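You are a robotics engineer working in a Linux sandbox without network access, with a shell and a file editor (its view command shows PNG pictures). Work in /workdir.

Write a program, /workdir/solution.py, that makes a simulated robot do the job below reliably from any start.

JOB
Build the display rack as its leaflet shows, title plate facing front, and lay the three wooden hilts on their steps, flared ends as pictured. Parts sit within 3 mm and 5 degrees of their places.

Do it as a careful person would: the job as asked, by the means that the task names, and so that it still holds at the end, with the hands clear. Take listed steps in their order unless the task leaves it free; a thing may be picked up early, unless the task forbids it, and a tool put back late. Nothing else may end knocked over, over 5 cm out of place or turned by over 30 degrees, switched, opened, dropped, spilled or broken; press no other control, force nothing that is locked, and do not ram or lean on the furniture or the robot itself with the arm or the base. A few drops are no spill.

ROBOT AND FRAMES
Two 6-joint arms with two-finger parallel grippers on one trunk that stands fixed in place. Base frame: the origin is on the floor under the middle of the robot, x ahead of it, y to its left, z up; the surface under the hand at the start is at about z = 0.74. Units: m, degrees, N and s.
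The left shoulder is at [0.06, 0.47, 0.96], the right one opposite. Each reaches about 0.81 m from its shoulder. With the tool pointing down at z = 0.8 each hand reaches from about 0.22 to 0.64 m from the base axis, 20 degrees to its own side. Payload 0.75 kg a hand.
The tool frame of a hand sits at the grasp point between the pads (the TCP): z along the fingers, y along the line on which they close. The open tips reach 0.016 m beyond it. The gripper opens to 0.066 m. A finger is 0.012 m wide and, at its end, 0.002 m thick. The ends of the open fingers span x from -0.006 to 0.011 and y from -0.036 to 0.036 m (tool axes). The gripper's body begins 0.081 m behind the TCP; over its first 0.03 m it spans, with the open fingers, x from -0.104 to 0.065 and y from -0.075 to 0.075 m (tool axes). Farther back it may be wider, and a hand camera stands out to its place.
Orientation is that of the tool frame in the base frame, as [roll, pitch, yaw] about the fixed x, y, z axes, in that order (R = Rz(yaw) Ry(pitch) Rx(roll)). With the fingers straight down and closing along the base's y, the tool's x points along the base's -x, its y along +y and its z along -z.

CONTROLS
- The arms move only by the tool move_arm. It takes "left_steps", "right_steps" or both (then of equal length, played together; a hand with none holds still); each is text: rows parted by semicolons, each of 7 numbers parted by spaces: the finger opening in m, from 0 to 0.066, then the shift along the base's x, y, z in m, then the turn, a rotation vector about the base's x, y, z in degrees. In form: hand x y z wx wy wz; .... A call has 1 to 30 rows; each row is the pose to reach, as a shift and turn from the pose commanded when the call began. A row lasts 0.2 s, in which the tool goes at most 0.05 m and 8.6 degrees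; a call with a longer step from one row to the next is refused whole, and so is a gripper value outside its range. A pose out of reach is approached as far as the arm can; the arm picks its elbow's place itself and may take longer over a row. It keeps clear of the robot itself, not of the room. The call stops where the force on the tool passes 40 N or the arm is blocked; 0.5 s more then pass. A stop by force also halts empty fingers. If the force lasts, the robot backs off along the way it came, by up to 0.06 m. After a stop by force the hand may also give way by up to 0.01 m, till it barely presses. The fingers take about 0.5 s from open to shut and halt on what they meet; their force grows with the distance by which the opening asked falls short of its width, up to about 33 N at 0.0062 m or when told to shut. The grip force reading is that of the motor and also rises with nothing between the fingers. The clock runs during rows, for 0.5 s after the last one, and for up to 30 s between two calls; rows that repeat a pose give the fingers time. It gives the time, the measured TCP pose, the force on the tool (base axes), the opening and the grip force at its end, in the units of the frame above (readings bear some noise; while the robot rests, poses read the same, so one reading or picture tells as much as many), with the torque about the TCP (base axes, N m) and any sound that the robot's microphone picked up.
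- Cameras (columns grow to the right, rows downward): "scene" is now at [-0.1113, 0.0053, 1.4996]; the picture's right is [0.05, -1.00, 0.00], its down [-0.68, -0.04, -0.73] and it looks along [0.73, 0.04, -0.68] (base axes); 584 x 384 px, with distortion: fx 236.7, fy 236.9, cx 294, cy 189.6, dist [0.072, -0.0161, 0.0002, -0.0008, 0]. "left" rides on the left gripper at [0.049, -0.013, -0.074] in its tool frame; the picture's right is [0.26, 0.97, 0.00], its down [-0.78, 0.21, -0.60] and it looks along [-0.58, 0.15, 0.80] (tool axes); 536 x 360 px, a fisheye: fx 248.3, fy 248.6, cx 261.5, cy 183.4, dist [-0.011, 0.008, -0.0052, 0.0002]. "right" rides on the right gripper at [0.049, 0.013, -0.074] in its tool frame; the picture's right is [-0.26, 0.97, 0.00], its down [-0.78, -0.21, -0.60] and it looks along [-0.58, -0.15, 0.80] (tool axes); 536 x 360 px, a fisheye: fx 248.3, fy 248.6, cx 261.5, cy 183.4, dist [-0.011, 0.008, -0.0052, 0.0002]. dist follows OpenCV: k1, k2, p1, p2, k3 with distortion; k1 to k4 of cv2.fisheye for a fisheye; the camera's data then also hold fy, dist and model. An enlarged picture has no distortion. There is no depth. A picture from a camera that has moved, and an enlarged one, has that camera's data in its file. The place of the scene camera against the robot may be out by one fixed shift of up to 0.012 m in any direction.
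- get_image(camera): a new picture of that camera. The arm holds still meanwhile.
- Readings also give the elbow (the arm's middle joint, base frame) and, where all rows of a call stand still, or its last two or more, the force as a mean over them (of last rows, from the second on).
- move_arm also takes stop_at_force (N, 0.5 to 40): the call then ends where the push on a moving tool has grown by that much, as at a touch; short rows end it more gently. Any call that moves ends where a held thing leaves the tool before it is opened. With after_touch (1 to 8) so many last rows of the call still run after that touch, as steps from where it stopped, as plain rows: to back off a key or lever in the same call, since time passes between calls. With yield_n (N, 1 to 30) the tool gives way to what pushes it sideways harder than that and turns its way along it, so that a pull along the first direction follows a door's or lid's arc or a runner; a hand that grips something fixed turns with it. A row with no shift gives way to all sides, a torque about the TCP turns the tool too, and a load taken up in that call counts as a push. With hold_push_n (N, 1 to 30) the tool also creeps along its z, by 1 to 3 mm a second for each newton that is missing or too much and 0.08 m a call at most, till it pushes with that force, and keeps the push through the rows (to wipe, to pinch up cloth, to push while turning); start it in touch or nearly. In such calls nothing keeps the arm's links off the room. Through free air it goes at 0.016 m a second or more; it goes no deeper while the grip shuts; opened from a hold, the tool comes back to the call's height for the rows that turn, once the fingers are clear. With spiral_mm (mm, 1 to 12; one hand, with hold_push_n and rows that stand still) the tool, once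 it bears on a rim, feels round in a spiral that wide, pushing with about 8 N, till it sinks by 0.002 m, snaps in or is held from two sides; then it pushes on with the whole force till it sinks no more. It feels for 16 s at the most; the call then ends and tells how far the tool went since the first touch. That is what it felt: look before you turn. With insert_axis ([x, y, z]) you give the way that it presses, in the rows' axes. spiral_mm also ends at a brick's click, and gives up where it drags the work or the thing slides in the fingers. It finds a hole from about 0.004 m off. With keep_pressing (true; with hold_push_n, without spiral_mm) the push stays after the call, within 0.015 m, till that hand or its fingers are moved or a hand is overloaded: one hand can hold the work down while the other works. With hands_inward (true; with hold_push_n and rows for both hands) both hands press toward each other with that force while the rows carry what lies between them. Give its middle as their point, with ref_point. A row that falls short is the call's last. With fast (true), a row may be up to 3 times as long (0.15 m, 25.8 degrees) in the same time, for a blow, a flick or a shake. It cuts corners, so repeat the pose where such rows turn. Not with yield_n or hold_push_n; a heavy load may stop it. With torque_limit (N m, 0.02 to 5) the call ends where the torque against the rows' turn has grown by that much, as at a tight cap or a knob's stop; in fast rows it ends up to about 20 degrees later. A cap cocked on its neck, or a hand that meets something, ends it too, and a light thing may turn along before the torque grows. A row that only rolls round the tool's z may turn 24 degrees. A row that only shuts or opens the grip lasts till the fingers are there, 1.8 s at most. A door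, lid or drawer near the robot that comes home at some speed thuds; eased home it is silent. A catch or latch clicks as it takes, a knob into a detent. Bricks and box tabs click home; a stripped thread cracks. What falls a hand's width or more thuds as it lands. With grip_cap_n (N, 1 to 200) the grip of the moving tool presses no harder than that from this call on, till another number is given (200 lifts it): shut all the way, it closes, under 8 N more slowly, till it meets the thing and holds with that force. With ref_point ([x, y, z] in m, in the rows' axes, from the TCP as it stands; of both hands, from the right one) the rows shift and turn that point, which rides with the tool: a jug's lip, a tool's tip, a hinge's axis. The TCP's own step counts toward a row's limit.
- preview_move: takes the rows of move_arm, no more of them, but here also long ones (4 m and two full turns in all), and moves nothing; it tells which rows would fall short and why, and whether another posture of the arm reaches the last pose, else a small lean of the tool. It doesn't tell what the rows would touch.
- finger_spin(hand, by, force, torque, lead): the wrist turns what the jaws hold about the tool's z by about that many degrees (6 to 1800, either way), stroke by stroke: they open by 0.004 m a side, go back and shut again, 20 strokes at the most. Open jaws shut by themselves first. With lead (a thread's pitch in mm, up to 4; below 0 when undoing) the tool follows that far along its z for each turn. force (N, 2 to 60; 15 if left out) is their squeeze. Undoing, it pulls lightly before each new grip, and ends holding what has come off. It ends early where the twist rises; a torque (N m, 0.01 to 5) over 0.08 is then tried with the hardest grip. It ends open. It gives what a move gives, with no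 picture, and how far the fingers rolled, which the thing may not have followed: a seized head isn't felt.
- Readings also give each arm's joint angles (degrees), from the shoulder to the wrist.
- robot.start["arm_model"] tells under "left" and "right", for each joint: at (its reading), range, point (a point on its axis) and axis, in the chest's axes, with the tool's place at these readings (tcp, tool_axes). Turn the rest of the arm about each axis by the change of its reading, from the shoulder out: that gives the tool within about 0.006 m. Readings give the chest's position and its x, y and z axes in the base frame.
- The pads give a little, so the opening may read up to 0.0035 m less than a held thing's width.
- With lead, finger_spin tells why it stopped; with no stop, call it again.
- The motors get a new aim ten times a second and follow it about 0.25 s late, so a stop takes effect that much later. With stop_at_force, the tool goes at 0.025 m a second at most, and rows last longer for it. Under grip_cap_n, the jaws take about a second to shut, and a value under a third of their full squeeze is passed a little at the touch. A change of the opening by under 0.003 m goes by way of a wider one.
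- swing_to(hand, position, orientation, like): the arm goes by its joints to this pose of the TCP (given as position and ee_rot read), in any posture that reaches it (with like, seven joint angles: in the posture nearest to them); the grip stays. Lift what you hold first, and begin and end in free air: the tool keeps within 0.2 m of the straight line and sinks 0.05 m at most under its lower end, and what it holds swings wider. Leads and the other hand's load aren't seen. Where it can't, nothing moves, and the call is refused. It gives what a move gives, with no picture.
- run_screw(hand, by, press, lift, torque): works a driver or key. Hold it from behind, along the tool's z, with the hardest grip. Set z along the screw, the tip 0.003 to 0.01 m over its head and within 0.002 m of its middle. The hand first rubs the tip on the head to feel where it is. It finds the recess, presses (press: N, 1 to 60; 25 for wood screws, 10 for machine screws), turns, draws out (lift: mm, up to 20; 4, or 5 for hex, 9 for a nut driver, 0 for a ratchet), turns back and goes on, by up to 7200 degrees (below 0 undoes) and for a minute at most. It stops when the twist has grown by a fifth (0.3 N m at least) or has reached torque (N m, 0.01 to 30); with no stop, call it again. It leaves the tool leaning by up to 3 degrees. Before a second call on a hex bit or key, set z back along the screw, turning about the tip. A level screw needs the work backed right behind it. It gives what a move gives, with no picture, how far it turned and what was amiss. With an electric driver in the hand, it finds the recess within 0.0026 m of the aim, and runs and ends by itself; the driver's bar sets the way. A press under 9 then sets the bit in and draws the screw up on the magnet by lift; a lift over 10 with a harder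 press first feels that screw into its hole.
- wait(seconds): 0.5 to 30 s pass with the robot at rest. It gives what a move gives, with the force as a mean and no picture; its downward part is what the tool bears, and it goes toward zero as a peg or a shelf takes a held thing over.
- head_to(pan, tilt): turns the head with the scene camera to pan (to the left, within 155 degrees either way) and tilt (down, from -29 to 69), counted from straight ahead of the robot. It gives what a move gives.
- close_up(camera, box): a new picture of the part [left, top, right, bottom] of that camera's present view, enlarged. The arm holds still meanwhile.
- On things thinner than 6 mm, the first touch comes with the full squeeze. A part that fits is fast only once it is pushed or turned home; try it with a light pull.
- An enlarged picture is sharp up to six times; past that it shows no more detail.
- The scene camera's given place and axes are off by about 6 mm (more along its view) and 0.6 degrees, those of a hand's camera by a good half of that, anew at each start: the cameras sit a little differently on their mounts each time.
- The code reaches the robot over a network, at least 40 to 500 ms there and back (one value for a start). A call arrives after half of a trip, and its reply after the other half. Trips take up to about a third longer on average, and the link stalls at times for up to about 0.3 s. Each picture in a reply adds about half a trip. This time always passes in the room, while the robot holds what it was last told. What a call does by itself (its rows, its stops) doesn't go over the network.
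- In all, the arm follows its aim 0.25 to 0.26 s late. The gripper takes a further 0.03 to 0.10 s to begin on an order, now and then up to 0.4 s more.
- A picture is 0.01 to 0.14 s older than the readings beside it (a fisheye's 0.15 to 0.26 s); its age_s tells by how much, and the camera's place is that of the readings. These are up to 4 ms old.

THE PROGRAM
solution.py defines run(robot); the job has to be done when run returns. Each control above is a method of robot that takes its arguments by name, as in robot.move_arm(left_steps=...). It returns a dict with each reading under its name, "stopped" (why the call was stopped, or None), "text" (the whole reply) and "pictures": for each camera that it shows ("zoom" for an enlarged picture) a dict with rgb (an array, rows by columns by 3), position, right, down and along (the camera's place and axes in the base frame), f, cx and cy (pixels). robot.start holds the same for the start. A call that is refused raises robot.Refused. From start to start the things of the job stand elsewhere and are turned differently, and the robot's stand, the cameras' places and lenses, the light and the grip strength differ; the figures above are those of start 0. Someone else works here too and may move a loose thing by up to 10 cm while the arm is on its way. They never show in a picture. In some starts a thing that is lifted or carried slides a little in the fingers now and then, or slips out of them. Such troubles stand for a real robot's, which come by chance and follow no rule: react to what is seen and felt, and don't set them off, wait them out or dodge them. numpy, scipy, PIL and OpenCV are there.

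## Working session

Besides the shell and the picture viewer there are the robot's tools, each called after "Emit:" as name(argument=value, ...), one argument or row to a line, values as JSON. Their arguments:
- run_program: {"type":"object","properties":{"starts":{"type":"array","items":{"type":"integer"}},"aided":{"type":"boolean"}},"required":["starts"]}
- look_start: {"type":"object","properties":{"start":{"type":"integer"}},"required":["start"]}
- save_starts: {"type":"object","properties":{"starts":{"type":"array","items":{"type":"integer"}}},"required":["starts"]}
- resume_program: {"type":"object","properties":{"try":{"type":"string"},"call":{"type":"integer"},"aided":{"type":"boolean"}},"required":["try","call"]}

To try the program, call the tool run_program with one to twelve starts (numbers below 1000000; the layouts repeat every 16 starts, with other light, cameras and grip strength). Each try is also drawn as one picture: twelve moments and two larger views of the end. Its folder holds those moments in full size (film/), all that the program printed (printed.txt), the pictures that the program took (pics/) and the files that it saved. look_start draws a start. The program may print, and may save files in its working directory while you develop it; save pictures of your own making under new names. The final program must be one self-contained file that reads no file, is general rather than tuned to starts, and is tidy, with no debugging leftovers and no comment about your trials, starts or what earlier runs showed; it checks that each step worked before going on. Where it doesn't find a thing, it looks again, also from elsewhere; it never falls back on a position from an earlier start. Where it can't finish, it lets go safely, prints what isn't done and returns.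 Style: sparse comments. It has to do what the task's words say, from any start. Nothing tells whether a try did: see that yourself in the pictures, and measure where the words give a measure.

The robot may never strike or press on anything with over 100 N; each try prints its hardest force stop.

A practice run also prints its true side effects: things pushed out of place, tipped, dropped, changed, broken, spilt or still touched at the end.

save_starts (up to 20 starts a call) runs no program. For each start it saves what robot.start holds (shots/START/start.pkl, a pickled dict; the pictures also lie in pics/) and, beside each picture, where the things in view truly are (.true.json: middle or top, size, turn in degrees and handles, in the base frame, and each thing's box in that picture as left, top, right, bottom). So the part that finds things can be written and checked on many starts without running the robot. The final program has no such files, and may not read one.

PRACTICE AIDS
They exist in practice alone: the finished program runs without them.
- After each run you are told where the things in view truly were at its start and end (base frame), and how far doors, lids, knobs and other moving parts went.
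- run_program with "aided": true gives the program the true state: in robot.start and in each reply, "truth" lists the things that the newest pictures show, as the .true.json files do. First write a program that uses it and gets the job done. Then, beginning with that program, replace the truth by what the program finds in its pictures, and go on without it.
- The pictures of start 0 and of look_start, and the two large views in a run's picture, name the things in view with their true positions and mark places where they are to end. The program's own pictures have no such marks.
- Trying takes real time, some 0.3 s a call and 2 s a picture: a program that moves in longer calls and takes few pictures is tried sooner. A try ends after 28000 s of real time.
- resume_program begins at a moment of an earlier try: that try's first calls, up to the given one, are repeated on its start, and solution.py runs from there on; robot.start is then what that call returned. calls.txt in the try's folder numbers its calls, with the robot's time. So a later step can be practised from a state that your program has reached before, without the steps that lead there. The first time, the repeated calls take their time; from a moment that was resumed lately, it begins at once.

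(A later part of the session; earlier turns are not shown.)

```bash
cd /workdir && cat src/b_vision.py src/c_kin.py
```

```text
# ---------------------------------------------------------------- model-based vision

class Frame:
    """A pose under a parent frame, with a prior for fitting and an optional shape."""

    def __init__(self, T=None, parent=None, shape=None, name="", grow=-0.4 * MM):
        self.T = np.eye(4) if T is None else T
        self.parent, self.shape, self.name, self.grow = parent, shape, name, grow
        self.mean, self.root, self.cov = self.T, np.eye(6) * 1e3, np.eye(6) * 1e-6

    @property
    def world(self):
        return self.T if self.parent is None else self.parent.world @ self.T

    def under(self, other):
        return self is other or (self.parent is not None and self.parent.under(other))

    def attach(self, parent):
        self.T = self.world if parent is None else inv(parent.world) @ self.world
        self.parent = parent

    def expect(self, sigma, T=None):
        if T is not None:
            self.T = T
        self.mean = self.T
        self.cov = np.diag(np.square(sigma)) if np.ndim(sigma) == 1 else sigma
        self.root = np.linalg.cholesky(np.linalg.inv(self.cov)).T
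        return self


class View:
    def __init__(self, picture, frame):
        self.frame = frame
        self.f = np.array([picture["f"], picture.get("fy", picture["f"])], float)
        self.c = np.array([picture["cx"], picture["cy"]], float)
        self.model = picture.get("model", "pinhole")
        self.k = np.array(picture.get("dist", np.zeros(5)), float)
        self.rgb = np.asarray(picture["rgb"])
        self.size = np.array(self.rgb.shape[1::-1])
        self.image = cv2.GaussianBlur(self.rgb.astype(np.float32), (0, 0), 0.7)
        self.blurred = {0: self.image}
        self.bystanders = []

    def smooth(self, sigma):
        if sigma not in self.blurred:
            self.blurred[sigma] = cv2.GaussianBlur(self.image, (0, 0), sigma)
        return self.blurred[sigma]

    def pixels(self, P):
        k = self.k
        if self.model == "fisheye":
            r = np.maximum(np.hypot(P[..., 0], P[..., 1]), 1e-12)
            t = np.minimum(np.arctan2(r, P[..., 2]), 1.7)
            s = t * t
            return P[..., :2] * (t * (1 + s * (k[0] + s * (k[1] + s * (k[2] + s * k[3])))) / r)[..., None] * self.f + self.c
        p = P[..., :2] / np.maximum(P[..., 2:], 1e-4)
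        if self.model != "pinhole":
            x, y = p[..., 0], p[..., 1]
            s = np.minimum(x * x + y * y, 3)
            p = p * (1 + s * (k[0] + s * k[1]))[..., None] + np.stack(
                [2 * k[2] * x * y + k[3] * (s + 2 * x * x), k[2] * (s + 2 * y * y) + 2 * k[3] * x * y], -1)
        return p * self.f + self.c

    def project(self, P):
        return self.pixels(apply(inv(self.frame.world), P))

    def rays(self, uv):
        """World directions of pixels."""
        p = ((np.asarray(uv, float).reshape(-1, 2) - self.c) / self.f)
        if self.model == "fisheye":
            r = np.maximum(np.linalg.norm(p, axis=1), 1e-9)
            t = r.copy()
            for _ in range(5):
                t = r / (1 + t * t * np.polyval(self.k[3::-1], t * t))
            d = np.c_[p * (np.sin(t) / r)[:, None], np.cos(t)]
        else:
            q = cv2.undistortPoints(p[:, None], np.eye(3), self.k)[:, 0]
            d = unit(np.c_[q, np.ones(len(q))])
        return d @ self.frame.world[:3, :3].T

    def on_plane(self, uv, z):
        eye, d = self.frame.world[:3, 3], self.rays(uv)
        return eye + d * ((z - eye[2]) / np.minimum(d[:, 2], -1e-3))[:, None]

    def inside(self, uv, margin=4):
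        ok = ((uv > margin) & (uv < self.size - 1 - margin)).all(-1)
        if self.model == "fisheye":
            ok &= np.linalg.norm((uv - self.c) / self.f, axis=-1) < 1.0
        return ok

    def derivative(self, P):
        return np.stack([self.pixels(P + e * 1e-5) - self.pixels(P - e * 1e-5) for e in np.eye(3)], -1) / 2e-5


def hidden(eye, P, things):
    out = np.zeros(len(P), bool)
    for thing in things:
        back = inv(thing.world)
        e, Q = apply(back, eye), apply(back, P)
        for solid in thing.shape.solids:
            out |= solid.blocks(e, Q, thing.grow)
    return out


def lookup(image, uv):
    flat = np.clip(uv, -5, 5000).astype(np.float32).reshape(-1, 2)
    pad = -len(flat) % 1024
    flat = np.vstack([flat, np.zeros((pad, 2), np.float32)]).reshape(-1, 1024, 2)
    values = cv2.remap(image, flat, None, cv2.INTER_LINEAR, borderMode=cv2.BORDER_REPLICATE)
    return values.reshape((-1,) + image.shape[2:])[:uv.size // 2].reshape(uv.shape[:-1] + image.shape[2:])


class Marks:
    """Points along the visible edges of one thing in one view."""

    def __init__(self, view, thing, blockers, spacing=5.0):
        self.view, self.thing = view, thing
        eye = view.frame.world[:3, 3]
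        e = thing.shape.edges(apply(inv(thing.world), eye))
        T = inv(view.frame.world) @ thing.world
        a, b = apply(T, e[:, 0:3]), apply(T, e[:, 3:6])
        length = np.arccos(np.clip((unit(a) * unit(b)).sum(1), -1, 1)) * view.f[0]
        count = np.clip(np.round(length / spacing), length > 1.2, 80).astype(int)
        i = np.repeat(np.arange(len(e)), count)
        s = (np.arange(len(i)) - np.repeat(np.cumsum(count) - count, count) + 0.5) / count[i]
        ra, rb = np.linalg.norm(a, axis=1)[i], np.linalg.norm(b, axis=1)[i]
        s = s * ra / (s * ra + (1 - s) * rb)
        P = e[i, 0:3] + s[:, None] * (e[i, 3:6] - e[i, 0:3])
        Q = apply(T, P)
        ok = view.inside(view.pixels(Q)) & (Q[:, 2] > 0.01)
        if ok.any():
            ok[ok] = ~hidden(eye, apply(thing.world, P[ok]), blockers + view.bystanders)
        self.index, self.share, self.P, e, Q = i[ok], s[ok], P[ok], e[i[ok]], Q[ok]
        D = view.derivative(Q) @ T[:3, :3]
        along = unit(np.einsum("nij,nj->ni", D, e[:, 3:6] - e[:, 0:3]))
        normal = np.c_[-along[:, 1], along[:, 0]]
        self.normal = normal * np.where(np.einsum("ni,nij,nj->n", normal, D, e[:, 6:9]) < 0, -1, 1)[:, None]
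        self.uv = view.pixels(Q)
        self.weight, self.sign, self.group = e[:, 9], e[:, 10], e[:, 11].astype(int)
        self.scale = view.f[0] / np.linalg.norm(Q, axis=1)

    def __len__(self):
        return len(self.P)

    def linear(self, free):
        """How far each point has gone along its normal, and the derivative by the free frames."""
        camera = self.view.frame.world
        X = apply(self.thing.world, self.P)
        Q = apply(inv(camera), X)
        g = np.einsum("ni,nij->nj", self.normal, self.view.derivative(Q)) @ camera[:3, :3].T
        J = np.zeros((len(X), 6 * len(free)))
        for k, frame in enumerate(free):
            s = int(self.thing.under(frame)) - int(self.view.frame.under(frame))
            if s:
                W = frame.world
                h = g @ W[:3, :3]
                J[:, 6 * k:6 * k + 6] = s * np.c_[h, np.cross(apply(inv(W), X), h)]
        return ((self.view.pixels(Q) - self.uv) * self.normal).sum(1), J

    def contrast(self, reach, blur=0):
        """Edge strength along each normal at whole pixels, and its gain for the brightness there."""
        s = np.arange(-reach - 1, reach + 2)
        along = np.c_[self.normal[:, 1], -self.normal[:, 0]]
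        uv = self.uv[:, None] + s[None, :, None] * self.normal[:, None]
        image = self.view.smooth(blur)
        lines = [lookup(image, uv + t * along[:, None]) for t in (-1.5, 0, 1.5)]
        mean = sum(lines) / 3
        step = (mean[:, 2:] - mean[:, :-2]) / 2
        strength = np.sqrt((step ** 2).mean(-1))
        skew = np.sqrt((((lines[2] - lines[0])[:, 1:-1] / 3) ** 2).mean(-1))
        strength = strength * (strength ** 2 / (strength ** 2 + 3 * skew ** 2 + 1e-6))
        wrong = self.sign[:, None] * step.sum(-1) < 0
        gain = 8 / np.sqrt(mean[:, 1:-1].mean(-1) + 12)
        return np.where(wrong, 0.25, 1) * strength * self.view.inside(uv[:, 1:-1], 1), gain

    def find_edges(self, reach):
        c, gain = self.contrast(reach)
        left, mid, right = c[:, :-2], c[:, 1:-1], c[:, 2:]
        level = mid * gain[:, 1:-1]
        peak = np.where((mid > left) & (mid >= right) & (level > 0.9), level, 0)
        place = np.arange(1 - reach, reach) + 0.5 * (left - right) / np.minimum(left - 2 * mid + right, -1e-6)
        best = np.argsort(-peak, 1)[:, :4]
        self.found, self.strength = np.take_along_axis(place, best, 1), np.take_along_axis(peak, best, 1)

    def match(self, moved, tolerance):
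        """Residual and weight of the likeliest edge for each point."""
        r = self.found - moved[:, None]
        tolerance = tolerance + 0.08 * MM * self.scale[:, None]
        trust = self.strength ** 2 / (self.strength ** 2 + 9)
        fit = np.maximum(1 - (r / (2.2 * tolerance)) ** 2, 0) ** 2
        best = np.argmax(fit * trust * self.strength ** 0.3, 1)[:, None]
        self.residual, self.support = (np.take_along_axis(v, best, 1)[:, 0] for v in (r, fit * trust))
        crowd = np.bincount(self.group, self.support)[self.group]
        variance = 0.5 ** 2 + crowd * (0.15 ** 2 + (0.1 * MM * self.scale) ** 2)
        return self.residual, self.support * self.weight / variance


class Fit:
    """Moves the free frames until the edges of the things lie on the edges in the views."""

    def __init__(self, views, things, blockers, free):
        self.views, self.things, self.blockers, self.free = views, things, blockers, free
        self.marks = []

    def mark(self, spacing):
        marks = (Marks(v, t, self.blockers, spacing) for v in self.views for t in self.things
                 if any(t.under(f) != v.frame.under(f) for f in self.free))
        self.marks = [m for m in marks if len(m)]
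        return bool(self.marks)

    def prior(self):
        n = len(self.free)
        H, g = np.zeros((6 * n, 6 * n)), np.zeros(6 * n)
        for k, frame in enumerate(self.free):
            part = slice(6 * k, 6 * k + 6)
            H[part, part] = frame.root.T @ frame.root
            g[part] = H[part, part] @ offset(frame.T, frame.mean)
        return H, g

    def step(self, d):
        for k, frame in enumerate(self.free):
            frame.T = nudge(frame.T, d[6 * k:6 * k + 6])

    def search(self, rounds=3, count=1500):
        """Random search within the priors, on edge strength that sharpens from round to round."""
        rng = np.random.default_rng(0)
        H, g = self.prior()
        root = np.linalg.cholesky(np.linalg.inv(H))
        for stage in range(rounds):
            if not self.mark(9.0):
                return self
            J = np.vstack([m.linear(self.free)[1] for m in self.marks])
            wander = np.percentile(np.linalg.norm(J @ root, axis=1), 80)
            reach = int(np.clip(3 * wander, 6, 90))
            profile = np.vstack([np.multiply(*m.contrast(reach, 1.0 if wander < 8 else 2.0)) for m in self.marks])
            weight = np.concatenate([m.weight / np.sqrt(len(m) + 20) for m in self.marks])
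            if len(J) > 500:
                some = rng.choice(len(J), 500, replace=False)
                J, profile, weight = J[some], profile[some], weight[some]
            profile = (profile / (profile + 3)).astype(np.float32)
            weight = weight / weight.sum()
            H, g = self.prior()
            centre = np.linalg.solve(H, g)
            seeds, width = np.zeros((1, len(H))), 1.0
            for _ in range(5):
                blur = max(0.8, 0.22 * wander * width)
                soft = cv2.GaussianBlur(profile, (2 * int(3 * blur) + 1, 1), blur)
                soft = np.pad(soft - soft.mean(1, keepdims=True), ((0, 0), (1, 1)))
                d = seeds[rng.integers(len(seeds), size=count)] + width * rng.standard_normal((count, len(H))) @ root.T
                d[:len(seeds)] = seeds
                column = np.clip(np.rint(d @ J.T).astype(int) + reach + 1, 0, 2 * reach + 2)
                score = soft[np.arange(len(J)), column] @ weight
                score -= 0.002 * np.einsum("ni,ij,nj->n", d - centre, H, d - centre) / len(self.free)
                seeds, width = d[np.argsort(-score)[:20]], width * 0.55
            self.step(seeds[0])
            root = root * 0.4
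        return self

    def refine(self, tolerances=(3.0, 1.5, 0.9)):
        H = self.prior()[0]
        for tolerance in tolerances:
            if not self.mark(5.0):
                break
            for m in self.marks:
                m.find_edges(int(3 * tolerance + 4))
            for _ in range(4):
                H, g = self.prior()
                for m in self.marks:
                    moved, J = m.linear(self.free)
                    r, w = m.match(moved, tolerance)
                    H += J.T @ (J * w[:, None])
                    g += J.T @ (r * w)
                self.step(np.linalg.solve(H, g))
        self.cov = np.linalg.inv(H)
        for k, frame in enumerate(self.free):
            frame.cov = self.cov[6 * k:6 * k + 6, 6 * k:6 * k + 6]
        return self

    def quality(self, *things, view=None):
        """The share of the edge points that found their edge, and their number."""
        marks = [m for m in self.marks if (not things or m.thing in things) and view in (None, m.view)]
        total = sum(m.weight.sum() for m in marks)
        return sum((m.support * m.weight).sum() for m in marks) / (total + 1e-9), sum(map(len, marks))


def camera_pose(picture):
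    R = np.array([picture[k] for k in ("right", "down", "along")], float).T
    u, _, v = np.linalg.svd(R)
    return pose(picture["position"], u @ v)


# ---------------------------------------------------------------- kinematics

JOINTS = [0, 1, 3, 4, 5, 6]
UPPER_ARM, FOREARM, HAND = np.array([0.05955, 0, 0.3]), 0.3, 0.1997


def rz(a):
    c, s = np.cos(a), np.sin(a)
    return np.array([[c, -s, 0], [s, c, 0], [0, 0, 1]])


def ry(a):
    c, s = np.cos(a), np.sin(a)
    return np.array([[c, 0, s], [0, 1, 0], [-s, 0, c]])


class Chain:
    """One arm; joint angles in radians, without the dummy third joint."""

    def __init__(self, model, chest):
        self.shoulder = np.array(chest) + model["point"][1]
        self.way = np.sign(model["axis"][0][2])
        self.low, self.high = np.radians(np.array(model["range"])[JOINTS]).T

    def links(self, q):
        base = rz(self.way * q[0])
        upper, fore = base @ ry(q[1]), base @ ry(q[1] + q[2])
        elbow = self.shoulder + upper @ UPPER_ARM
        wrist = elbow + fore[:, 2] * FOREARM
        rolled = fore @ rz(self.way * q[3])
        tool = rolled @ ry(q[4]) @ rz(self.way * q[5])
        axes = np.array([self.way * EZ, base[:, 1], base[:, 1], self.way * fore[:, 2], rolled[:, 1],
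                         self.way * tool[:, 2]])
        points = np.array([self.shoulder, self.shoulder, elbow, wrist, wrist, wrist])
        return pose(wrist + tool[:, 2] * HAND, tool), axes, points

    def fk(self, q):
        return self.links(q)[0]

    def jacobian(self, q):
        """Motion of the tool in its own axes by the joints."""
        T, axes, points = self.links(q)
        return np.vstack([(np.cross(axes, T[:3, 3] - points) @ T[:3, :3]).T, (axes @ T[:3, :3]).T])

    def solutions(self, T, margin=0.0):
        d = T[:3, 3] - T[:3, 2] * HAND - self.shoulder
        upper, reach = np.linalg.norm(UPPER_ARM), np.linalg.norm(d)
        c = (reach ** 2 - upper ** 2 - FOREARM ** 2) / (2 * upper * FOREARM)
        if abs(c) > 1:
            return []
        bend, crank = np.arccos(c), np.arctan2(UPPER_ARM[0], UPPER_ARM[2])
        waist = np.arctan2(d[1], d[0])
        lean = np.arctan2(np.hypot(d[0], d[1]), d[2]) - np.arctan2(FOREARM * np.sin(bend), upper + FOREARM * c)
        M = (rz(waist) @ ry(lean + bend)).T @ T[:3, :3]
        found = []
        for s in (1, -1):
            q = np.array([self.way * waist, lean - crank, bend + crank, self.way * np.arctan2(s * M[1, 2], s * M[0, 2]),
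                          s * np.arccos(np.clip(M[2, 2], -1, 1)), self.way * np.arctan2(s * M[2, 1], -s * M[2, 0])])
            if (q > self.low + margin).all() and (q < self.high - margin).all():
                found.append(q)
        return found

    def ik(self, T, near, margin=0.0):
        found = self.solutions(T, margin)
        return min(found, key=lambda q: np.abs(q - near).sum()) if found else None

    def from_reading(self, angles, T):
        """The joint angles, sharpened by the finer reading of the tool's place."""
        q = np.radians(np.array(angles)[JOINTS])
        w = np.r_[np.full(3, 1 / (0.1 * MM)), np.full(3, 1 / np.radians(0.1))]
        A = np.vstack([self.jacobian(q) * w[:, None], np.eye(6) / np.radians(0.1)])
        return q + np.linalg.lstsq(A, np.r_[offset(self.fk(q), T) * w, np.zeros(6)], rcond=None)[0]


def read_pose(reply, side):
    return pose(reply[side + "_position"], Rotation.from_euler("xyz", reply[side + "_ee_rot"], degrees=True).as_matrix())
```

```bash
cd /workdir && cat src/d_parts.py src/e_arm.py
```

```text
# ---------------------------------------------------------------- the kit, in mm from the middle of the plinth's place

TABLE, PLINTH_TOP = -12.0, 19.0
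SLOT_X, SLOT_Y, PLATE_X = 12.5, 70.0, -82.5
STEPS = [(-50.0, 30.0), (0.0, 60.0), (50.0, 90.0)]
WINDOW_X, WINDOW_Z, RAIL_HOLE = 47.0, 46.0, 91.0
HILT_REST = 24.5
SIDES = (-1, 1)


def mat_shape():
    s = Shape().box((-177.3, 300), (-425, 419.6), (TABLE, 0), 0.5, weight=0.3)
    for i, j in itertools.product(SIDES, SIDES):
        for x, y in ((106, 120), (67.5, 158.5)):
            s.turned([(0, 7.5), (11, 7.5), (11, 0)], i * x, j * y, creases=(1,))

    def holder(x, y, length, width, height):
        return s.box((x - length / 2, x + length / 2), (y - width / 2, y + width / 2), (0, height), 0.6)

    for x, y in itertools.product((-137.5, -65.5), (210, 275, 340)):
        holder(x, y, 36.5, 25.5, 12).slot(x, y, 12, 21, 10)
    for x in (12.5, 92.5):
        holder(x, 355, 24.7, 24.7, 20.6).bore(x, 355, 20.6, 4.5)
    for y in (215, 285):
        holder(57.5, y, 97.4, 29.2, 15.3)
    for y in (-245, -365):
        holder(112.5, y, 28, 8, 10)
    for x, y, i in itertools.product((-122.5, -47.5, 27.5), (-250, -370), SIDES):
        s.block((x + i * 11, x + i * 21), (y - 5, y + 5), (0, 13))
    return holder(-152.5, 0, 14.3, 91, 7.5)


def room_shape():
    s = Shape().block((-400, 900), (-1000, 1000), (-200, TABLE))
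    s.block((-400, 900), (505, 1000), (TABLE, 70))
    return s.solid([(x, y, z) for x, z in ((148, 0), (250, 330), (330, 0)) for y in (-222, 163)])


def plinth_shape():
    s = Shape(1).box((-97.3, 97.3), (-150, 150), (0, PLINTH_TOP), 1.0)
    for j in SIDES:
        s.slot(SLOT_X, j * SLOT_Y, PLINTH_TOP, 80.6, 12.6)
    return s.slot(PLATE_X, 0, PLINTH_TOP, 4.0, 81.2)


def tenon(s, half, width, depth):
    s.slab([(-half, -depth), (half, -depth), (half, 0), (-half, 0)], width, 0.4, skip=(2,))
    return s.block((-half, half), (-width, width), (-depth, 1))


def upright_shape():
    s = Shape().slab([(-75, 0), (75, 0), (75, 89.8), (25, 89.8), (25, 59.9), (-25, 59.9), (-25, 30), (-75, 30)], 9.5, 0.5)
    for x, z in STEPS:
        s.block((x - 25, 75), (-9.5, 9.5), (0, z)).slot(x, 0, z, 20.5, 9.4)
    for j in SIDES:
        s.rim([[WINDOW_X + i * 12.4, j * 9.5, WINDOW_Z + k * 7.3] for i, k in ((-1, -1), (1, -1), (1, 1), (-1, 1))], j * EY)
    return tenon(s, 40, 6, 15)


def saddle_shape():
    outline = [(-21, 0), (21, 0), (21, 20.2), (16.4, 20.2), (0, 3.9), (-16.4, 20.2), (-21, 20.2)]
    s = Shape(1).slab(outline, 8, 0.5)
    for i in SIDES:
        s.solid([(i * x, y, z) for x, z in outline[1:5] + [(0, 0)] for y in (-8, 8)])
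    return tenon(s, 10, 4.5, 10.3)


def peg_shape():
    p = [(0, 0), (0, 3.6), (20.2, 3.6), (20.2, 10.4), (24.7, 10.4), (29.5, 5.65), (43.4, 5.65), (49, 7.4),
         (58.4, 7.4), (60, 6.5), (60, 0)]
    return Shape(1).turned(p, creases=(4,), body=[p[:3], p[3:6], p[5:7], p[6:]])


def rail_shape():
    s = Shape().box((-116, 116), (-12, 12), (-6.8, 6.8), 0.6, foot=1)
    for i, up in itertools.product(SIDES, SIDES):
        s.bore(i * RAIL_HOLE, 0, up * 6.8, 4.05, up)
    return s


def plate_shape():
    return Shape().box((-1.45, 1.45), (-40, 40), (0, 30), 0.2, foot=1)


def hilt_shape():
    knob = [(-105, 0), (-105, 7), (-99, 14), (-95, 14), (-92, 13), (-88, 15), (-50, 15), (-46, 15), (-43, 15)]
    flare = [(31, 15), (33.5, 15), (37.5, 15), (83, 15), (86, 10), (92, 10), (97, 19), (105, 19), (105, 0)]
    s = Shape().turned(knob, creases=(6, 7)).turned(flare, creases=(1, 2, 3, 6, 7), body=[flare[:5], flare[4:6], flare[5:]])
    return s.turned([(-43, 16), (31, 16)], outline=False)


# ---------------------------------------------------------------- the gripper, in mm in the tool's axes

WIDEST, TIP = 66.0, np.array([3.0, 0, 16.0])


def finger_shape(side):
    def face(x, z, back=0.0):
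        return np.array([x, side * (0.1012 * (16 - z) - 0.22 + back), z])

    inner, s = unit([0, -side, -0.1]), Shape(1)
    a, b, c = face(7.9, 16), face(-1.8, 16), face(1.9, -1.55)
    s.edge(b, face(-25.5, -50.4), inner, unit([-1, 0, 0.28])).edge(a, b, inner, EZ)
    s.edge(face(7.9, 16, 2), [14.4, side * 15.5, -15.4], unit([1, 0, 0.2]), unit([0, side, 0.45]))
    s.edge(c, face(-17, -54.4), inner, unit([1, 0, -0.3]), -1, 0.6, 1)
    s.edge(c, face(6.8, -26), inner, unit([-1, 0, -0.2]), -1, 0.6)
    blade = ((7.9, 16, 2), (-1.8, 16, 2), (18, -34, 20), (-20, -34, 20))
    root = ((18, -34, 20), (-20, -34, 20), (27, -45, 19), (-28, -48, 19), (27, -58, 18), (-28, -58, 18),
            (18, -72, 17), (-21, -72, 17))
    for piece in (blade, root):
        s.solid([face(x, z, k * back) for x, z, back in piece for k in (0, 1)])
    return s


def palm_shape(side):
    s = Shape().block((-26, 26), (-75, 75), (-102, -70)).block((-42, 30), (-25, 25), (-175, -80))
    s.solid([(x, y - side * 13, z) for x, z in ((26, -76), (49, -71), (63, -84), (49, -97), (26, -92)) for y in (-12, 12)])
    return s.solid([(x, y, z) for x, z in ((-41, -110), (-74, -106), (-111, -92), (-121, -117), (-84, -139), (-41, -136))
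                    for y in (-25, 25)])


def nominal_mount(side):
    return camera_pose(dict(position=[0.0485, -0.013 * side, -0.0742], right=[0.26 * side, 0.966, 0],
                            down=[-0.775, 0.207 * side, -0.6], along=[-0.58, 0.153 * side, 0.8]))


# ---------------------------------------------------------------- one arm, calibrated by what its camera sees

FRICTION = np.radians([0.18, 0.3, 0.38, 0.15, 0.15, 0.25])
LOAD_FRICTION = np.radians([0, 0.08, 0, 0, 0, 0])
SAG = np.radians([0, 0.17, 0.2, 1.5, 0.8, 0])
WANDER = spread(0.6, 0.12)
FOREARM_SHAPE = Shape().block((-45, 45), (-35, 35), (-20, 310))
UPPER_ARM_SHAPE = Shape().block((-35, 85), (-40, 40), (0, 330))
FINGER_SHAPES = {side: finger_shape(side) for side in SIDES}


class Trouble(Exception):
    pass


class Arm:
    """Poses are in the kit's frame. The error state holds base, joint, local and mount offsets."""

    def __init__(self, robot, side):
        self.robot, self.side, self.name = robot, side, "left" if side > 0 else "right"
        start = robot.start
        self.chain = Chain(start["arm_model"][self.name], start["chest position"])
        self.base, self.mount = np.eye(4), nominal_mount(side)
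        self.told_mount = inv(read_pose(start, self.name)) @ camera_pose(start["pictures"][self.name])
        self.error = np.zeros(24)
        self.doubt = np.diag(np.r_[spread(7, 0.7), np.radians(np.full(6, 1.6)), WANDER, spread(0.5, 0.3)] ** 2)
        self.camera = Frame()
        self.tool = Frame(inv(self.mount), self.camera, palm_shape(side))
        self.fingers = [Frame(None, self.tool, FINGER_SHAPES[s], grow=0.8 * MM) for s in SIDES]
        self.held, self.q, self.opening = None, None, WIDEST
        self.bias, self.band, self.way = np.zeros(6), np.zeros(6), np.zeros(6)
        self.read(start)
        self.anchor()

    # -- model

    def camera_at(self, q, error=None):
        e = self.error if error is None else error
        pivot = pose(self.chain.shoulder)
        base = self.base @ nudge(pivot, e[:6]) @ inv(pivot)
        return nudge(nudge(base @ self.chain.fk(q + e[6:12]), e[12:18]) @ self.mount, e[18:])

    def tool_at(self, q):
        return self.camera_at(q) @ self.tool.T

    def solve(self, T, near=None, margin=0.05):
        """Joint readings that put the tool there, with the wrist well off its singular posture."""
        e, pivot = self.error, pose(self.chain.shoulder)
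        base = self.base @ nudge(pivot, e[:6]) @ inv(pivot)
        for q in self.chain.solutions(inv(base) @ T @ inv(nudge(np.eye(4), e[12:18])), margin):
            if q[4] > 0.1 + 2 * margin and q[2] > 0.3 + 2 * margin:
                return q - e[6:12]
        return None

    def sensitivity(self):
        T = self.camera_at(self.q)
        return np.array([offset(T, self.camera_at(self.q, self.error + d)) for d in np.eye(24) * 1e-5]).T / 1e-5

    def place(self, q):
        if self.q is not None:
            keep = np.ones(24)
            keep[12:18] = np.exp(-np.linalg.norm(q - self.q) / 0.5)
            self.error, self.doubt = self.error * keep, self.doubt * np.outer(keep, keep)
            self.doubt[12:18, 12:18] += np.diag((1 - keep[12:18] ** 2) * WANDER ** 2)
        self.q, self.camera.T = q, self.camera_at(q)

    def predict(self):
        self.J = self.sensitivity()
        self.expected = self.J @ self.doubt @ self.J.T + np.diag(spread(0.15, 0.04) ** 2)
        return self.camera.expect(self.expected, self.camera_at(self.q))

    def learn(self):
        gain = self.doubt @ self.J.T @ np.linalg.inv(self.expected)
        self.error = self.error + gain @ offset(self.camera.mean, self.camera.T)
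        self.doubt = self.doubt - gain @ (self.expected - self.camera.cov) @ gain.T
        self.tool.T = inv(nudge(self.mount, self.error[18:]))

    def hand(self, T, opening):
        return [(T @ at(0, s * opening / 2, 0), FINGER_SHAPES[s]) for s in SIDES] + [(T, self.tool.shape)]

    def limbs(self, q):
        upper = self.base[:3, :3] @ rz(self.chain.way * q[0]) @ ry(q[1])
        shoulder = apply(self.base, self.chain.shoulder)
        return [(pose(shoulder + upper @ UPPER_ARM, upper @ ry(q[2])), FOREARM_SHAPE),
                (pose(shoulder, upper), UPPER_ARM_SHAPE)]

    def body(self, q, opening=None):
        T = self.tool_at(q)
        load = [(T @ inv(self.tool.world) @ self.held.world, self.held.shape)] if self.held else []
        return self.hand(T, self.width if opening is None else opening) + load + self.limbs(q)

    # -- controls

    def read(self, reply):
        self.width = reply[self.name + "_grip_width"] / MM
        self.force = self.base[:3, :3] @ reply[self.name + "_contact_force"]
        for s, finger in zip(SIDES, self.fingers):
            finger.T = at(0, s * self.width / 2, 0)
        self.place(self.chain.from_reading(reply[self.name + "_joint angles"], read_pose(reply, self.name)))

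    def picture(self, box=None):
        if box is None:
            picture = self.robot.get_image(camera=self.name)["pictures"][self.name]
        else:
            picture = self.robot.close_up(camera=self.name, box=box)["pictures"]["zoom"]
        T = camera_pose(picture) @ inv(self.told_mount)
        self.place(self.q + np.linalg.lstsq(self.chain.jacobian(self.q), offset(self.chain.fk(self.q), T), rcond=1e-3)[0])
        return View(picture, self.camera)

    def anchor(self):
        """Makes the commanded pose a known one, where the arm is."""
        self.way = np.zeros(6)
        self.aim = self.q + self.lead(self.q, self.way)
        T = self.chain.fk(self.aim)
        self.read(self.robot.swing_to(hand=self.name, position=T[:3, 3].tolist(),
                                      orientation=Rotation.from_matrix(T[:3, :3]).as_euler("xyz", degrees=True).tolist(),
                                      like=np.degrees(np.insert(self.aim, 2, 0)).tolist()))

    def send(self, aims, opening=None, **options):
        """Plays commanded joint angles as rows. Returns the reply."""
        self.opening = self.opening if opening is None else opening
        for k in range(0, len(aims), 30):
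            start, rows = self.chain.fk(self.aim), []
            for self.aim in aims[k:k + 30]:
                T = self.chain.fk(self.aim)
                row = np.r_[self.opening * MM, T[:3, 3] - start[:3, 3], np.degrees(logr(T[:3, :3] @ start[:3, :3].T))]
                rows.append(" ".join("%.6f" % v for v in row))
            reply = self.robot.move_arm(**{self.name + "_steps": ";".join(rows)}, **options)
            self.read(reply)
            if reply["stopped"]:
                self.anchor()
                break
        return reply

    def lead(self, q, way):
        """How far the command must lie from joints that last went that way."""
        T, axes, points = self.chain.links(q)
        weights = [(2, 7.8, blend(pose(points[1]), pose(points[2]), 0.75)[:3, 3]),
                   (3, 7.2, 0.38 * points[2] + 0.62 * points[3]), (6, 7.4, points[3] + 0.095 * T[:3, 2])]
        load = sum(w * (np.arange(6) < n) * np.cross(axes, p - points)[:, 2] for n, w, p in weights)
        return self.bias + SAG * load + way * (FRICTION + self.band + LOAD_FRICTION * np.abs(load))

    def follow(self, path, speed=1.0, rest=0, touching=False, **options):
        """Goes through joint readings, leading each joint by its friction and sag."""
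        path = np.vstack([self.q, path])
        fine = np.vstack([np.linspace(a, b, 2 + int(np.abs(b - a).max() / 0.03))[1:] for a, b in zip(path, path[1:])])
        fine = np.vstack([self.q, fine])
        poses = [self.chain.fk(q) for q in fine]
        cost = [max(d / 0.036, a / 6.5) + 1e-6 for d, a in map(gap, poses, poses[1:])]
        cost = np.r_[0, np.cumsum(cost)] / speed
        s = np.linspace(0, 1, 2 + int(1.25 * cost[-1]))[1:]
        s = cost[-1] * (s - 0.25 * np.sin(2 * np.pi * s) / (2 * np.pi))
        rows = np.array([np.interp(s, cost, column) for column in fine.T]).T
        way, turn, last, aims = self.way, self.q, self.q, []
        for q in rows:
            turned = way * (q - last) <= 0
            turn = np.where(turned, turn, q)
            way = np.where(np.abs(q - turn) > np.radians(0.04), np.sign(q - turn), way)
            aims.append(q + self.lead(q, way))
            last = q
        before, reversed_ = self.q, way * self.way < 0
        reply = self.send(self.shorten(aims) + aims[-1:] * rest, **options)
        if not reply["stopped"]:
            self.way = way
            if not touching:
                self.adapt(before, reversed_)
        return reply

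    def adapt(self, before, reversed_):
        miss = self.aim - self.q - self.lead(self.q, self.way)
        travel = np.abs(self.q - before)
        sure = (travel > np.radians(0.08)) | (self.way * miss > 0)
        widen = 0.3 * self.way * miss * (sure & reversed_) * (travel.max() < 0.15)
        widen = np.clip(self.band + widen, -0.7 * FRICTION, 1.5 * FRICTION) - self.band
        self.band += widen
        self.bias += sure * miss - self.way * widen

    def shorten(self, aims):
        rows = [self.aim]
        for aim in aims:
            d, a = gap(self.chain.fk(rows[-1]), self.chain.fk(aim))
            rows.extend(np.linspace(rows[-1], aim, 2 + int(max(d / 0.046, a / 8)))[1:])
        return rows[1:]

    def line(self, T, start=None, margin=0.0):
        """Joint readings along a straight way of the tool, or None."""
        A = self.tool_at(self.q) if start is None else start
        d, a = gap(A, T)
        path = [self.solve(blend(A, T, s), margin=margin) for s in np.linspace(0, 1, 2 + int(max(d / 0.012, a / 5)))[1:]]
        if any(q is None for q in path) or np.abs(np.diff(path, axis=0)).max(initial=0) > 0.7:
            return None
        return path

    def glide(self, T, speed=0.4, **options):
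        path = self.line(T)
        if path is None or np.abs(path[0] - self.q).max() > 0.7:
            raise Trouble("the %s arm can't get there in a straight line" % self.name)
        return self.follow(path, speed, **options)

    def creep(self, T, way, stops):
        """Nears a pose in steps along one way, so that the joints keep their lag and each step mends the last."""
        for stop in stops:
            if (T[:3, 3] - self.tool_at(self.q)[:3, 3]) @ way > (stop + 0.8) * MM:
                self.glide(shifted(T, -way * stop * MM))

    def grip(self, opening, rows=2, **options):
        return self.send([self.aim] * rows, opening, **options)

    def route(self, goal, obstacles, opening=None, margin=22 * MM):
        """Waypoints to the goal that keep clear: straight if it can be, else over the top."""
        def clearance(q):
            return obstacles.clearance(self.body(q, opening), 80 * MM, 0.0)

        def free(a, b, near_a, near_b):
            sweep = max(np.abs(b - a) @ [0.7, 0.7, 0.5, 0.25, 0.25, 0.12], 1e-6)
            s = 0.0
            while s < 1:
                room = clearance(a + s * (b - a))
                need = min(margin, near_a + 0.08 * s * sweep, near_b + 0.08 * (1 - s) * sweep)
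                if room < need - 2 * MM:
                    return False
                s += (room - need + 15 * MM) / sweep
            return True

        def ladder(q):
            T, near = self.tool_at(q), min(clearance(q), margin)
            inward = unit((apply(self.base, self.chain.shoulder) - T[:3, 3]) * [1, 1, 0])
            yield [q], near
            for height, pull in itertools.product((0.04, 0.09, 0.16, 0.24), (0.1, 0.6)):
                up = self.solve(shifted(T, height * (EZ + pull * inward)))
                if up is not None and np.abs(up - q).max() < 1.2 and clearance(up) > margin and free(q, up, near, margin):
                    yield [q, up], margin

        starts, ends = list(ladder(self.q)), list(ladder(goal))
        for i, j in sorted(itertools.product(range(len(starts)), range(len(ends))), key=sum):
            (a, near_a), (b, near_b) = starts[i], ends[j]
            if free(a[-1], b[-1], near_a, near_b):
                return a[1:] + b[::-1]
        rng = np.random.default_rng(0)
        for _ in range(60):
            (a, near_a), (b, near_b) = starts[rng.integers(len(starts))], ends[rng.integers(len(ends))]
            via = (a[-1] + b[-1]) / 2 + rng.normal([0, -0.5, 0, 0, 0, 0], 0.35)
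            via = np.clip(via, np.maximum(self.chain.low + 0.1, [-9, -9, 0.5, -9, 0.3, -9]), self.chain.high - 0.1)
            if clearance(via) > margin and free(a[-1], via, near_a, margin) and free(via, b[-1], margin, near_b):
                return a[1:] + [via] + b[::-1]
        raise Trouble("the %s arm finds no clear way" % self.name)
```

```bash
cd /workdir && cat exp/common.py exp/e3.py
```

```text
import pickle, time
LOG=[]
np.set_printoptions(precision=2,suppress=True,linewidth=200)
class Wrap:
    def __init__(s,r): s.r=r; s.start=r.start; s.Refused=r.Refused; s.n=0
    def __getattr__(s,n):
        def f(**k):
            o=getattr(s.r,n)(**k); s.n+=1; s.last=o
            LOG.append((n,k,{a:b for a,b in o.items() if a!='pictures'})); return o
        return f
def draw(view,marks,scale=1,gain=1.3):
    im=(255*(view.rgb/255.)**(1/gain)).astype(np.uint8)
    im=cv2.resize(im[...,::-1],None,fx=scale,fy=scale,interpolation=cv2.INTER_CUBIC)
    for m in marks:
        if m.view is not view: continue
        uv=view.project(apply(m.thing.world,m.P)); sup=getattr(m,'support',np.zeros(len(m)))
        for p,s in zip(uv,sup):
            q=(p+0.5)*scale-0.5
            cv2.circle(im,(int(q[0]*16),int(q[1]*16)),12,(0,255,0) if s>0.4 else (0,0,255),-1,cv2.LINE_AA,4)
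    return im
def toolR(az,tilt,spin=0): return rot(EZ,az)@rot(EY,-tilt)@rot(EZ,spin)@np.diag([-1.,1,-1])
def show(d): return np.r_[d[:3]*1000,np.degrees(d[3:])]
def diff(A,B): return np.r_[(B-A)[:3,3]*1000,np.degrees(logr(B[:3,:3]@A[:3,:3].T))]
_follow=Arm.follow
def follow(self,path,*a,**k):
    q0=self.q; r=_follow(self,path,*a,**k); LOG.append(('follow',self.name,dict(q0=q0,want=np.array(path)[-1],q=self.q,aim=self.aim,way=self.way,bias=self.bias.copy(),band=self.band.copy(),touching=k.get('touching'),held=self.held and self.held.name))); return r
Arm.follow=follow
class World:
    def __init__(s,robot):
        s.robot=robot; s.arms={k:Arm(robot,k) for k in SIDES}
        for a in s.arms.values():
            a.camera.expect(spread([3,3,5],0.6)); a.tool.attach(None)
            Fit([View(robot.start['pictures'][a.name],a.camera)],a.fingers,a.fingers,[a.camera]).search().refine()
            a.tool.attach(a.camera); a.mount=inv(a.tool.T); a.place(a.q)
            T=pose([0.2,0.62*a.side,1.08],toolR(0,0)); a.follow([a.solve(T)],rest=0)
        o=robot.get_image(camera='scene'); pic=o['pictures']['scene']; tr=o['truth']; tr=tr['things'] if isinstance(tr,dict) else tr
        P=min([t['centre'] for t in tr if t['name']=='stepped upright'],key=lambda c:c[1]); O=np.array([P[0]-0.0575,P[1]-0.215,0.752]); s.O=O
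        s.mat=Frame(None,None,mat_shape(),'mat'); s.room=Frame(None,None,room_shape(),'room')
        s.plinth=Frame(None,None,plinth_shape(),'plinth').expect(spread([0.5,0.5,0.02],[0.01,0.01,0.1])); s.parts=[]
        S={n:globals()[n+'_shape']() for n in 'upright saddle peg rail plate hilt'.split()}
        def add(n,T,sg): s.parts.append(Frame(T,None,S[n],n).expect(sg)); s.parts[-1].sg=sg
        for t in tr:
            c=np.array(t['centre'])-O; n=t['name']; R=rot(EZ,t['yaw']+90); flat=spread([0.7,0.7,0.2],[0.1,0.1,0.6])
            if n=='stepped upright': add('upright',pose(c*[1,1,0]+[0,0,.016]),flat)
            if n=='hilt saddle' and t['tilt']<5: add('saddle',pose(c-[0,0,.005],R),flat)
            if n=='locking peg': add('peg',pose(c-[0,0,.030]),flat)
            if n=='oak tie rail': add('rail',pose(c,rot(EZ,t['yaw'])),flat)
            if n=='brass title plate': add('plate',pose(c-[0,0,.015]),flat)
            if 'wooden hilt' in n: add('hilt',pose(c,rot(EZ,t['yaw'])@rot(EY,90)),spread(0.7,0.4))
        s.scene=Frame(shifted(camera_pose(pic),-O)).expect(spread(6,0.6)); v=View(pic,s.scene)
        F=Fit([v],s.things(),s.things(),[s.scene]).search().refine(); print('scene',F.quality())
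        for a in s.arms.values(): a.base=s.scene.T@inv(camera_pose(pic)); a.place(a.q)
    def things(s): return [s.mat,s.plinth]+s.parts
    def obstacles(s,arm,without=()):
        return Obstacles(solids_of([(t.world,t.shape) for t in s.things()+[s.room] if t is not arm.held and t not in without]+s.arms[-arm.side].body(s.arms[-arm.side].q)))
    def look(s,arm,focus,span,free,tag=''):
        views=[arm.picture()]
        if span:
            u=views[0].project(focus); h=span/2; u=np.clip(u,h,views[0].size-h)
            views.append(arm.picture([int(u[0]-h),int(u[1]-h),int(u[0]+h),int(u[1]+h)]))
        t0=time.process_time(); arm.predict()
        bl=s.things()+[s.room]+arm.fingers
        F=Fit(views,s.things(),bl,[arm.camera])
        if np.sqrt(np.diag(arm.expected))[:3].max()>0.002: F.search().refine()
        if arm.held in free:
            arm.held.expect(carried(spread([1,0.3,1],[0.7,3,0.7]),inv(arm.tool.T@pose(TIP*MM))@arm.held.T)); Fit(views[:1],[arm.held],bl,[arm.held]).search()
        F=Fit(views,s.things(),bl,[arm.camera]+free).refine()
        print('look',s.robot.n,tag,np.array(F.quality()),'cam',show(offset(arm.camera.mean,arm.camera.T)),*[x for f in free if f is not s.plinth for x in (f.name,np.array(F.quality(f)),show(offset(f.mean,f.T)))],'%.1fs'%(time.process_time()-t0))
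        arm.learn()
        cv2.imwrite('o_%03d.png'%s.robot.n,draw(views[-1],F.marks))
        LOG.append(('look',s.robot.n,dict(cam=arm.camera.T,held=arm.held and arm.held.name,things=[(t.name,t.world) for t in s.things()],width=arm.width,tool=arm.tool.T)))
        for f in free: f.expect(f.cov+np.diag(spread(0.3,0.3)**2) if f is not s.plinth else spread([0.2,0.2,0.02],[0.01,0.01,0.05]))
        return F
    def goto(s,arm,T,opening=None):
        q=arm.solve(T); arm.follow(arm.route(q,s.obstacles(arm),opening),opening=opening)
    def pick(s,arm,part,G,w,back=0.05,cap=None):
        T=part.world@G; s.goto(arm,shifted(T,-T[:3,2]*back),min(66,w+16))
        s.look(arm,part.world[:3,3],0,[part]); T=part.world@G
        arm.glide(shifted(T,-T[:3,2]*0.02)); s.look(arm,T[:3,3],0,[part]); T=part.world@G
        arm.creep(T,T[:3,2],(10,4,0)); print(' at grasp',diff(T,arm.tool.world))
        r=arm.grip(0); print(' grip',arm.width,r[arm.name+'_finger_force'],diff(T,arm.tool.world),r['time'])
        part.attach(arm.camera); arm.held=part
        part.expect(carried(spread([1.5,0.4,1.5],[2,3,2]),inv(G@pose(TIP*MM))),arm.tool.T@inv(G))
    def tool_for(s,arm,T): return T@inv(arm.held.world)@arm.tool.world
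    def drop(s,arm,w):
        part=arm.held; part.attach(None); arm.held=None; part.expect(spread(1,1)); arm.grip(w+8)
def tipgrasp(p,R): return pose(np.array(p)*MM,R)@pose(-np.array([3,0,13])*MM)
def run(robot):
    robot=Wrap(robot)
    try: body(robot)
    finally: pickle.dump(LOG,open('log.pkl','wb'))

def trials(W,arm,goal,depth,host,plan):
    part=arm.held
    for n,(dx,dy,dz) in enumerate(plan+[(0,0,0)]*4):
        G=goal(); up=lambda h: shifted(G,np.array([dx,dy,h])*MM)@pose(R=rot(EZ,dz))
        arm.glide(shifted(arm.tool.world,[0,0,max(0.001,G[2,3]+(depth+16)*MM-part.world[2,3])]),touching=True)
        arm.glide(W.tool_for(arm,up(depth+12)))
        W.look(arm,G[:3,3],0,[part,host]); G=goal(); es=[]
        for h in (7,4,1.5):
            arm.glide(W.tool_for(arm,up(depth+h))); es.append(diff(up(depth+h),part.world))
        pre=diff(G,part.world)
        arm.glide(W.tool_for(arm,up(depth-4)),0.06,touching=True); mid=diff(G,part.world); end=mid
        if mid[2]<depth-2:
            arm.glide(shifted(arm.tool.world,[0,0,-(mid[2]+4)*MM]),0.1,touching=True); end=diff(G,part.world)
        print('TRIAL',part.name,dx,dy,dz,'steps',es[0][:3],es[1][:3],'pre',pre,'mid',mid[:3],'end',end,'OK' if end[2]<2 else 'no')
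        if n>=len(plan) and end[2]<2: return True
def body(robot):
    W=World(robot); arm=W.arms[1]; other=W.arms[-1]
    ups=sorted([p for p in W.parts if p.name=='upright'],key=lambda p:p.T[1,3]); up=ups[0]
    def inspect(part,p):
        if abs(W.O[1]-0.01)>0.02: return
        T=part.world.copy(); T[:3,:3]=rot(EZ,35); T[:3,3]=[-0.03,0.0,0.16]
        W.goto(arm,W.tool_for(arm,T)); c=apply(part.world,np.array(p)*MM)
        R=toolR(90,62); W.goto(other,pose(c-R[:,2]*0.07-R[:,0]*0.05,R))
        W.look(other,c,70,[]); W.look(other,c,140,[]); W.goto(other,pose([-0.2,-0.5,0.3],toolR(0,0)))
    W.goto(arm,pose([0,0.15,0.2],toolR(0,10))); W.look(arm,None,0,[W.plinth])
    W.pick(arm,up,tipgrasp([8,0,35],toolR(0,15)),19,0.07)
    arm.glide(shifted(arm.tool.world,[0,0,0.04]),touching=True); W.look(arm,up.world[:3,3],0,[up]); inspect(up,[-35,0,-10])
    goal=lambda: W.plinth.world@at(SLOT_X,SLOT_Y,PLINTH_TOP)
    W.goto(arm,W.tool_for(arm,shifted(goal(),[0,0,0.04])))
    if not trials(W,arm,goal,15,W.plinth,[(0,0,0),(0,0.8,0),(0,-0.8,0),(0,1.5,0),(0,-1.5,0),(1.5,0,0),(-1.5,0,0)]): return
    W.drop(arm,19); arm.glide(shifted(arm.tool.world,[0,0,0.08])); W.look(arm,up.world[:3,3],200,[up,W.plinth]); print('upright',diff(goal(),up.world))
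    best=None; ob=None
    for sd in [p for p in W.parts if p.name=='saddle']:
        for k in (0,180):
            G=pose(R=rot(EZ,k))@tipgrasp([0,0,5],toolR(0,10)); q=arm.solve(sd.world@G)
            if q is not None and arm.solve(shifted(sd.world@G,[0,0,0.07])) is not None:
                c=W.obstacles(arm,[sd]).clearance(arm.hand(sd.world@G,32))-abs(q[5])*0.002
                if best is None or c>best[0]: best=(c,sd,k)
    c,sd,k=best; sd.T=sd.T@pose(R=rot(EZ,k)); sd.expect(sd.sg); print('saddle',c,sd.T[:3,3])
    W.pick(arm,sd,tipgrasp([0,0,5],toolR(0,10)),16)
    arm.glide(shifted(arm.tool.world,[0,0,0.04]),touching=True); W.look(arm,sd.world[:3,3],0,[sd]); inspect(sd,[0,0,-5])
    goal=lambda: up.world@at(0,0,60)
    W.goto(arm,W.tool_for(arm,shifted(goal(),[-0.01,0,0.04])))
    trials(W,arm,goal,10.3,up,[(0,0,0),(0,0.7,0),(0,-0.7,0),(0,1.3,0),(0,-1.3,0),(1.2,0,0),(-1.2,0,0)])
    W.drop(arm,16); arm.glide(shifted(arm.tool.world,[0,0,0.04])); W.look(arm,sd.world[:3,3],200,[sd,up]); print('saddle',diff(goal(),sd.world))
```

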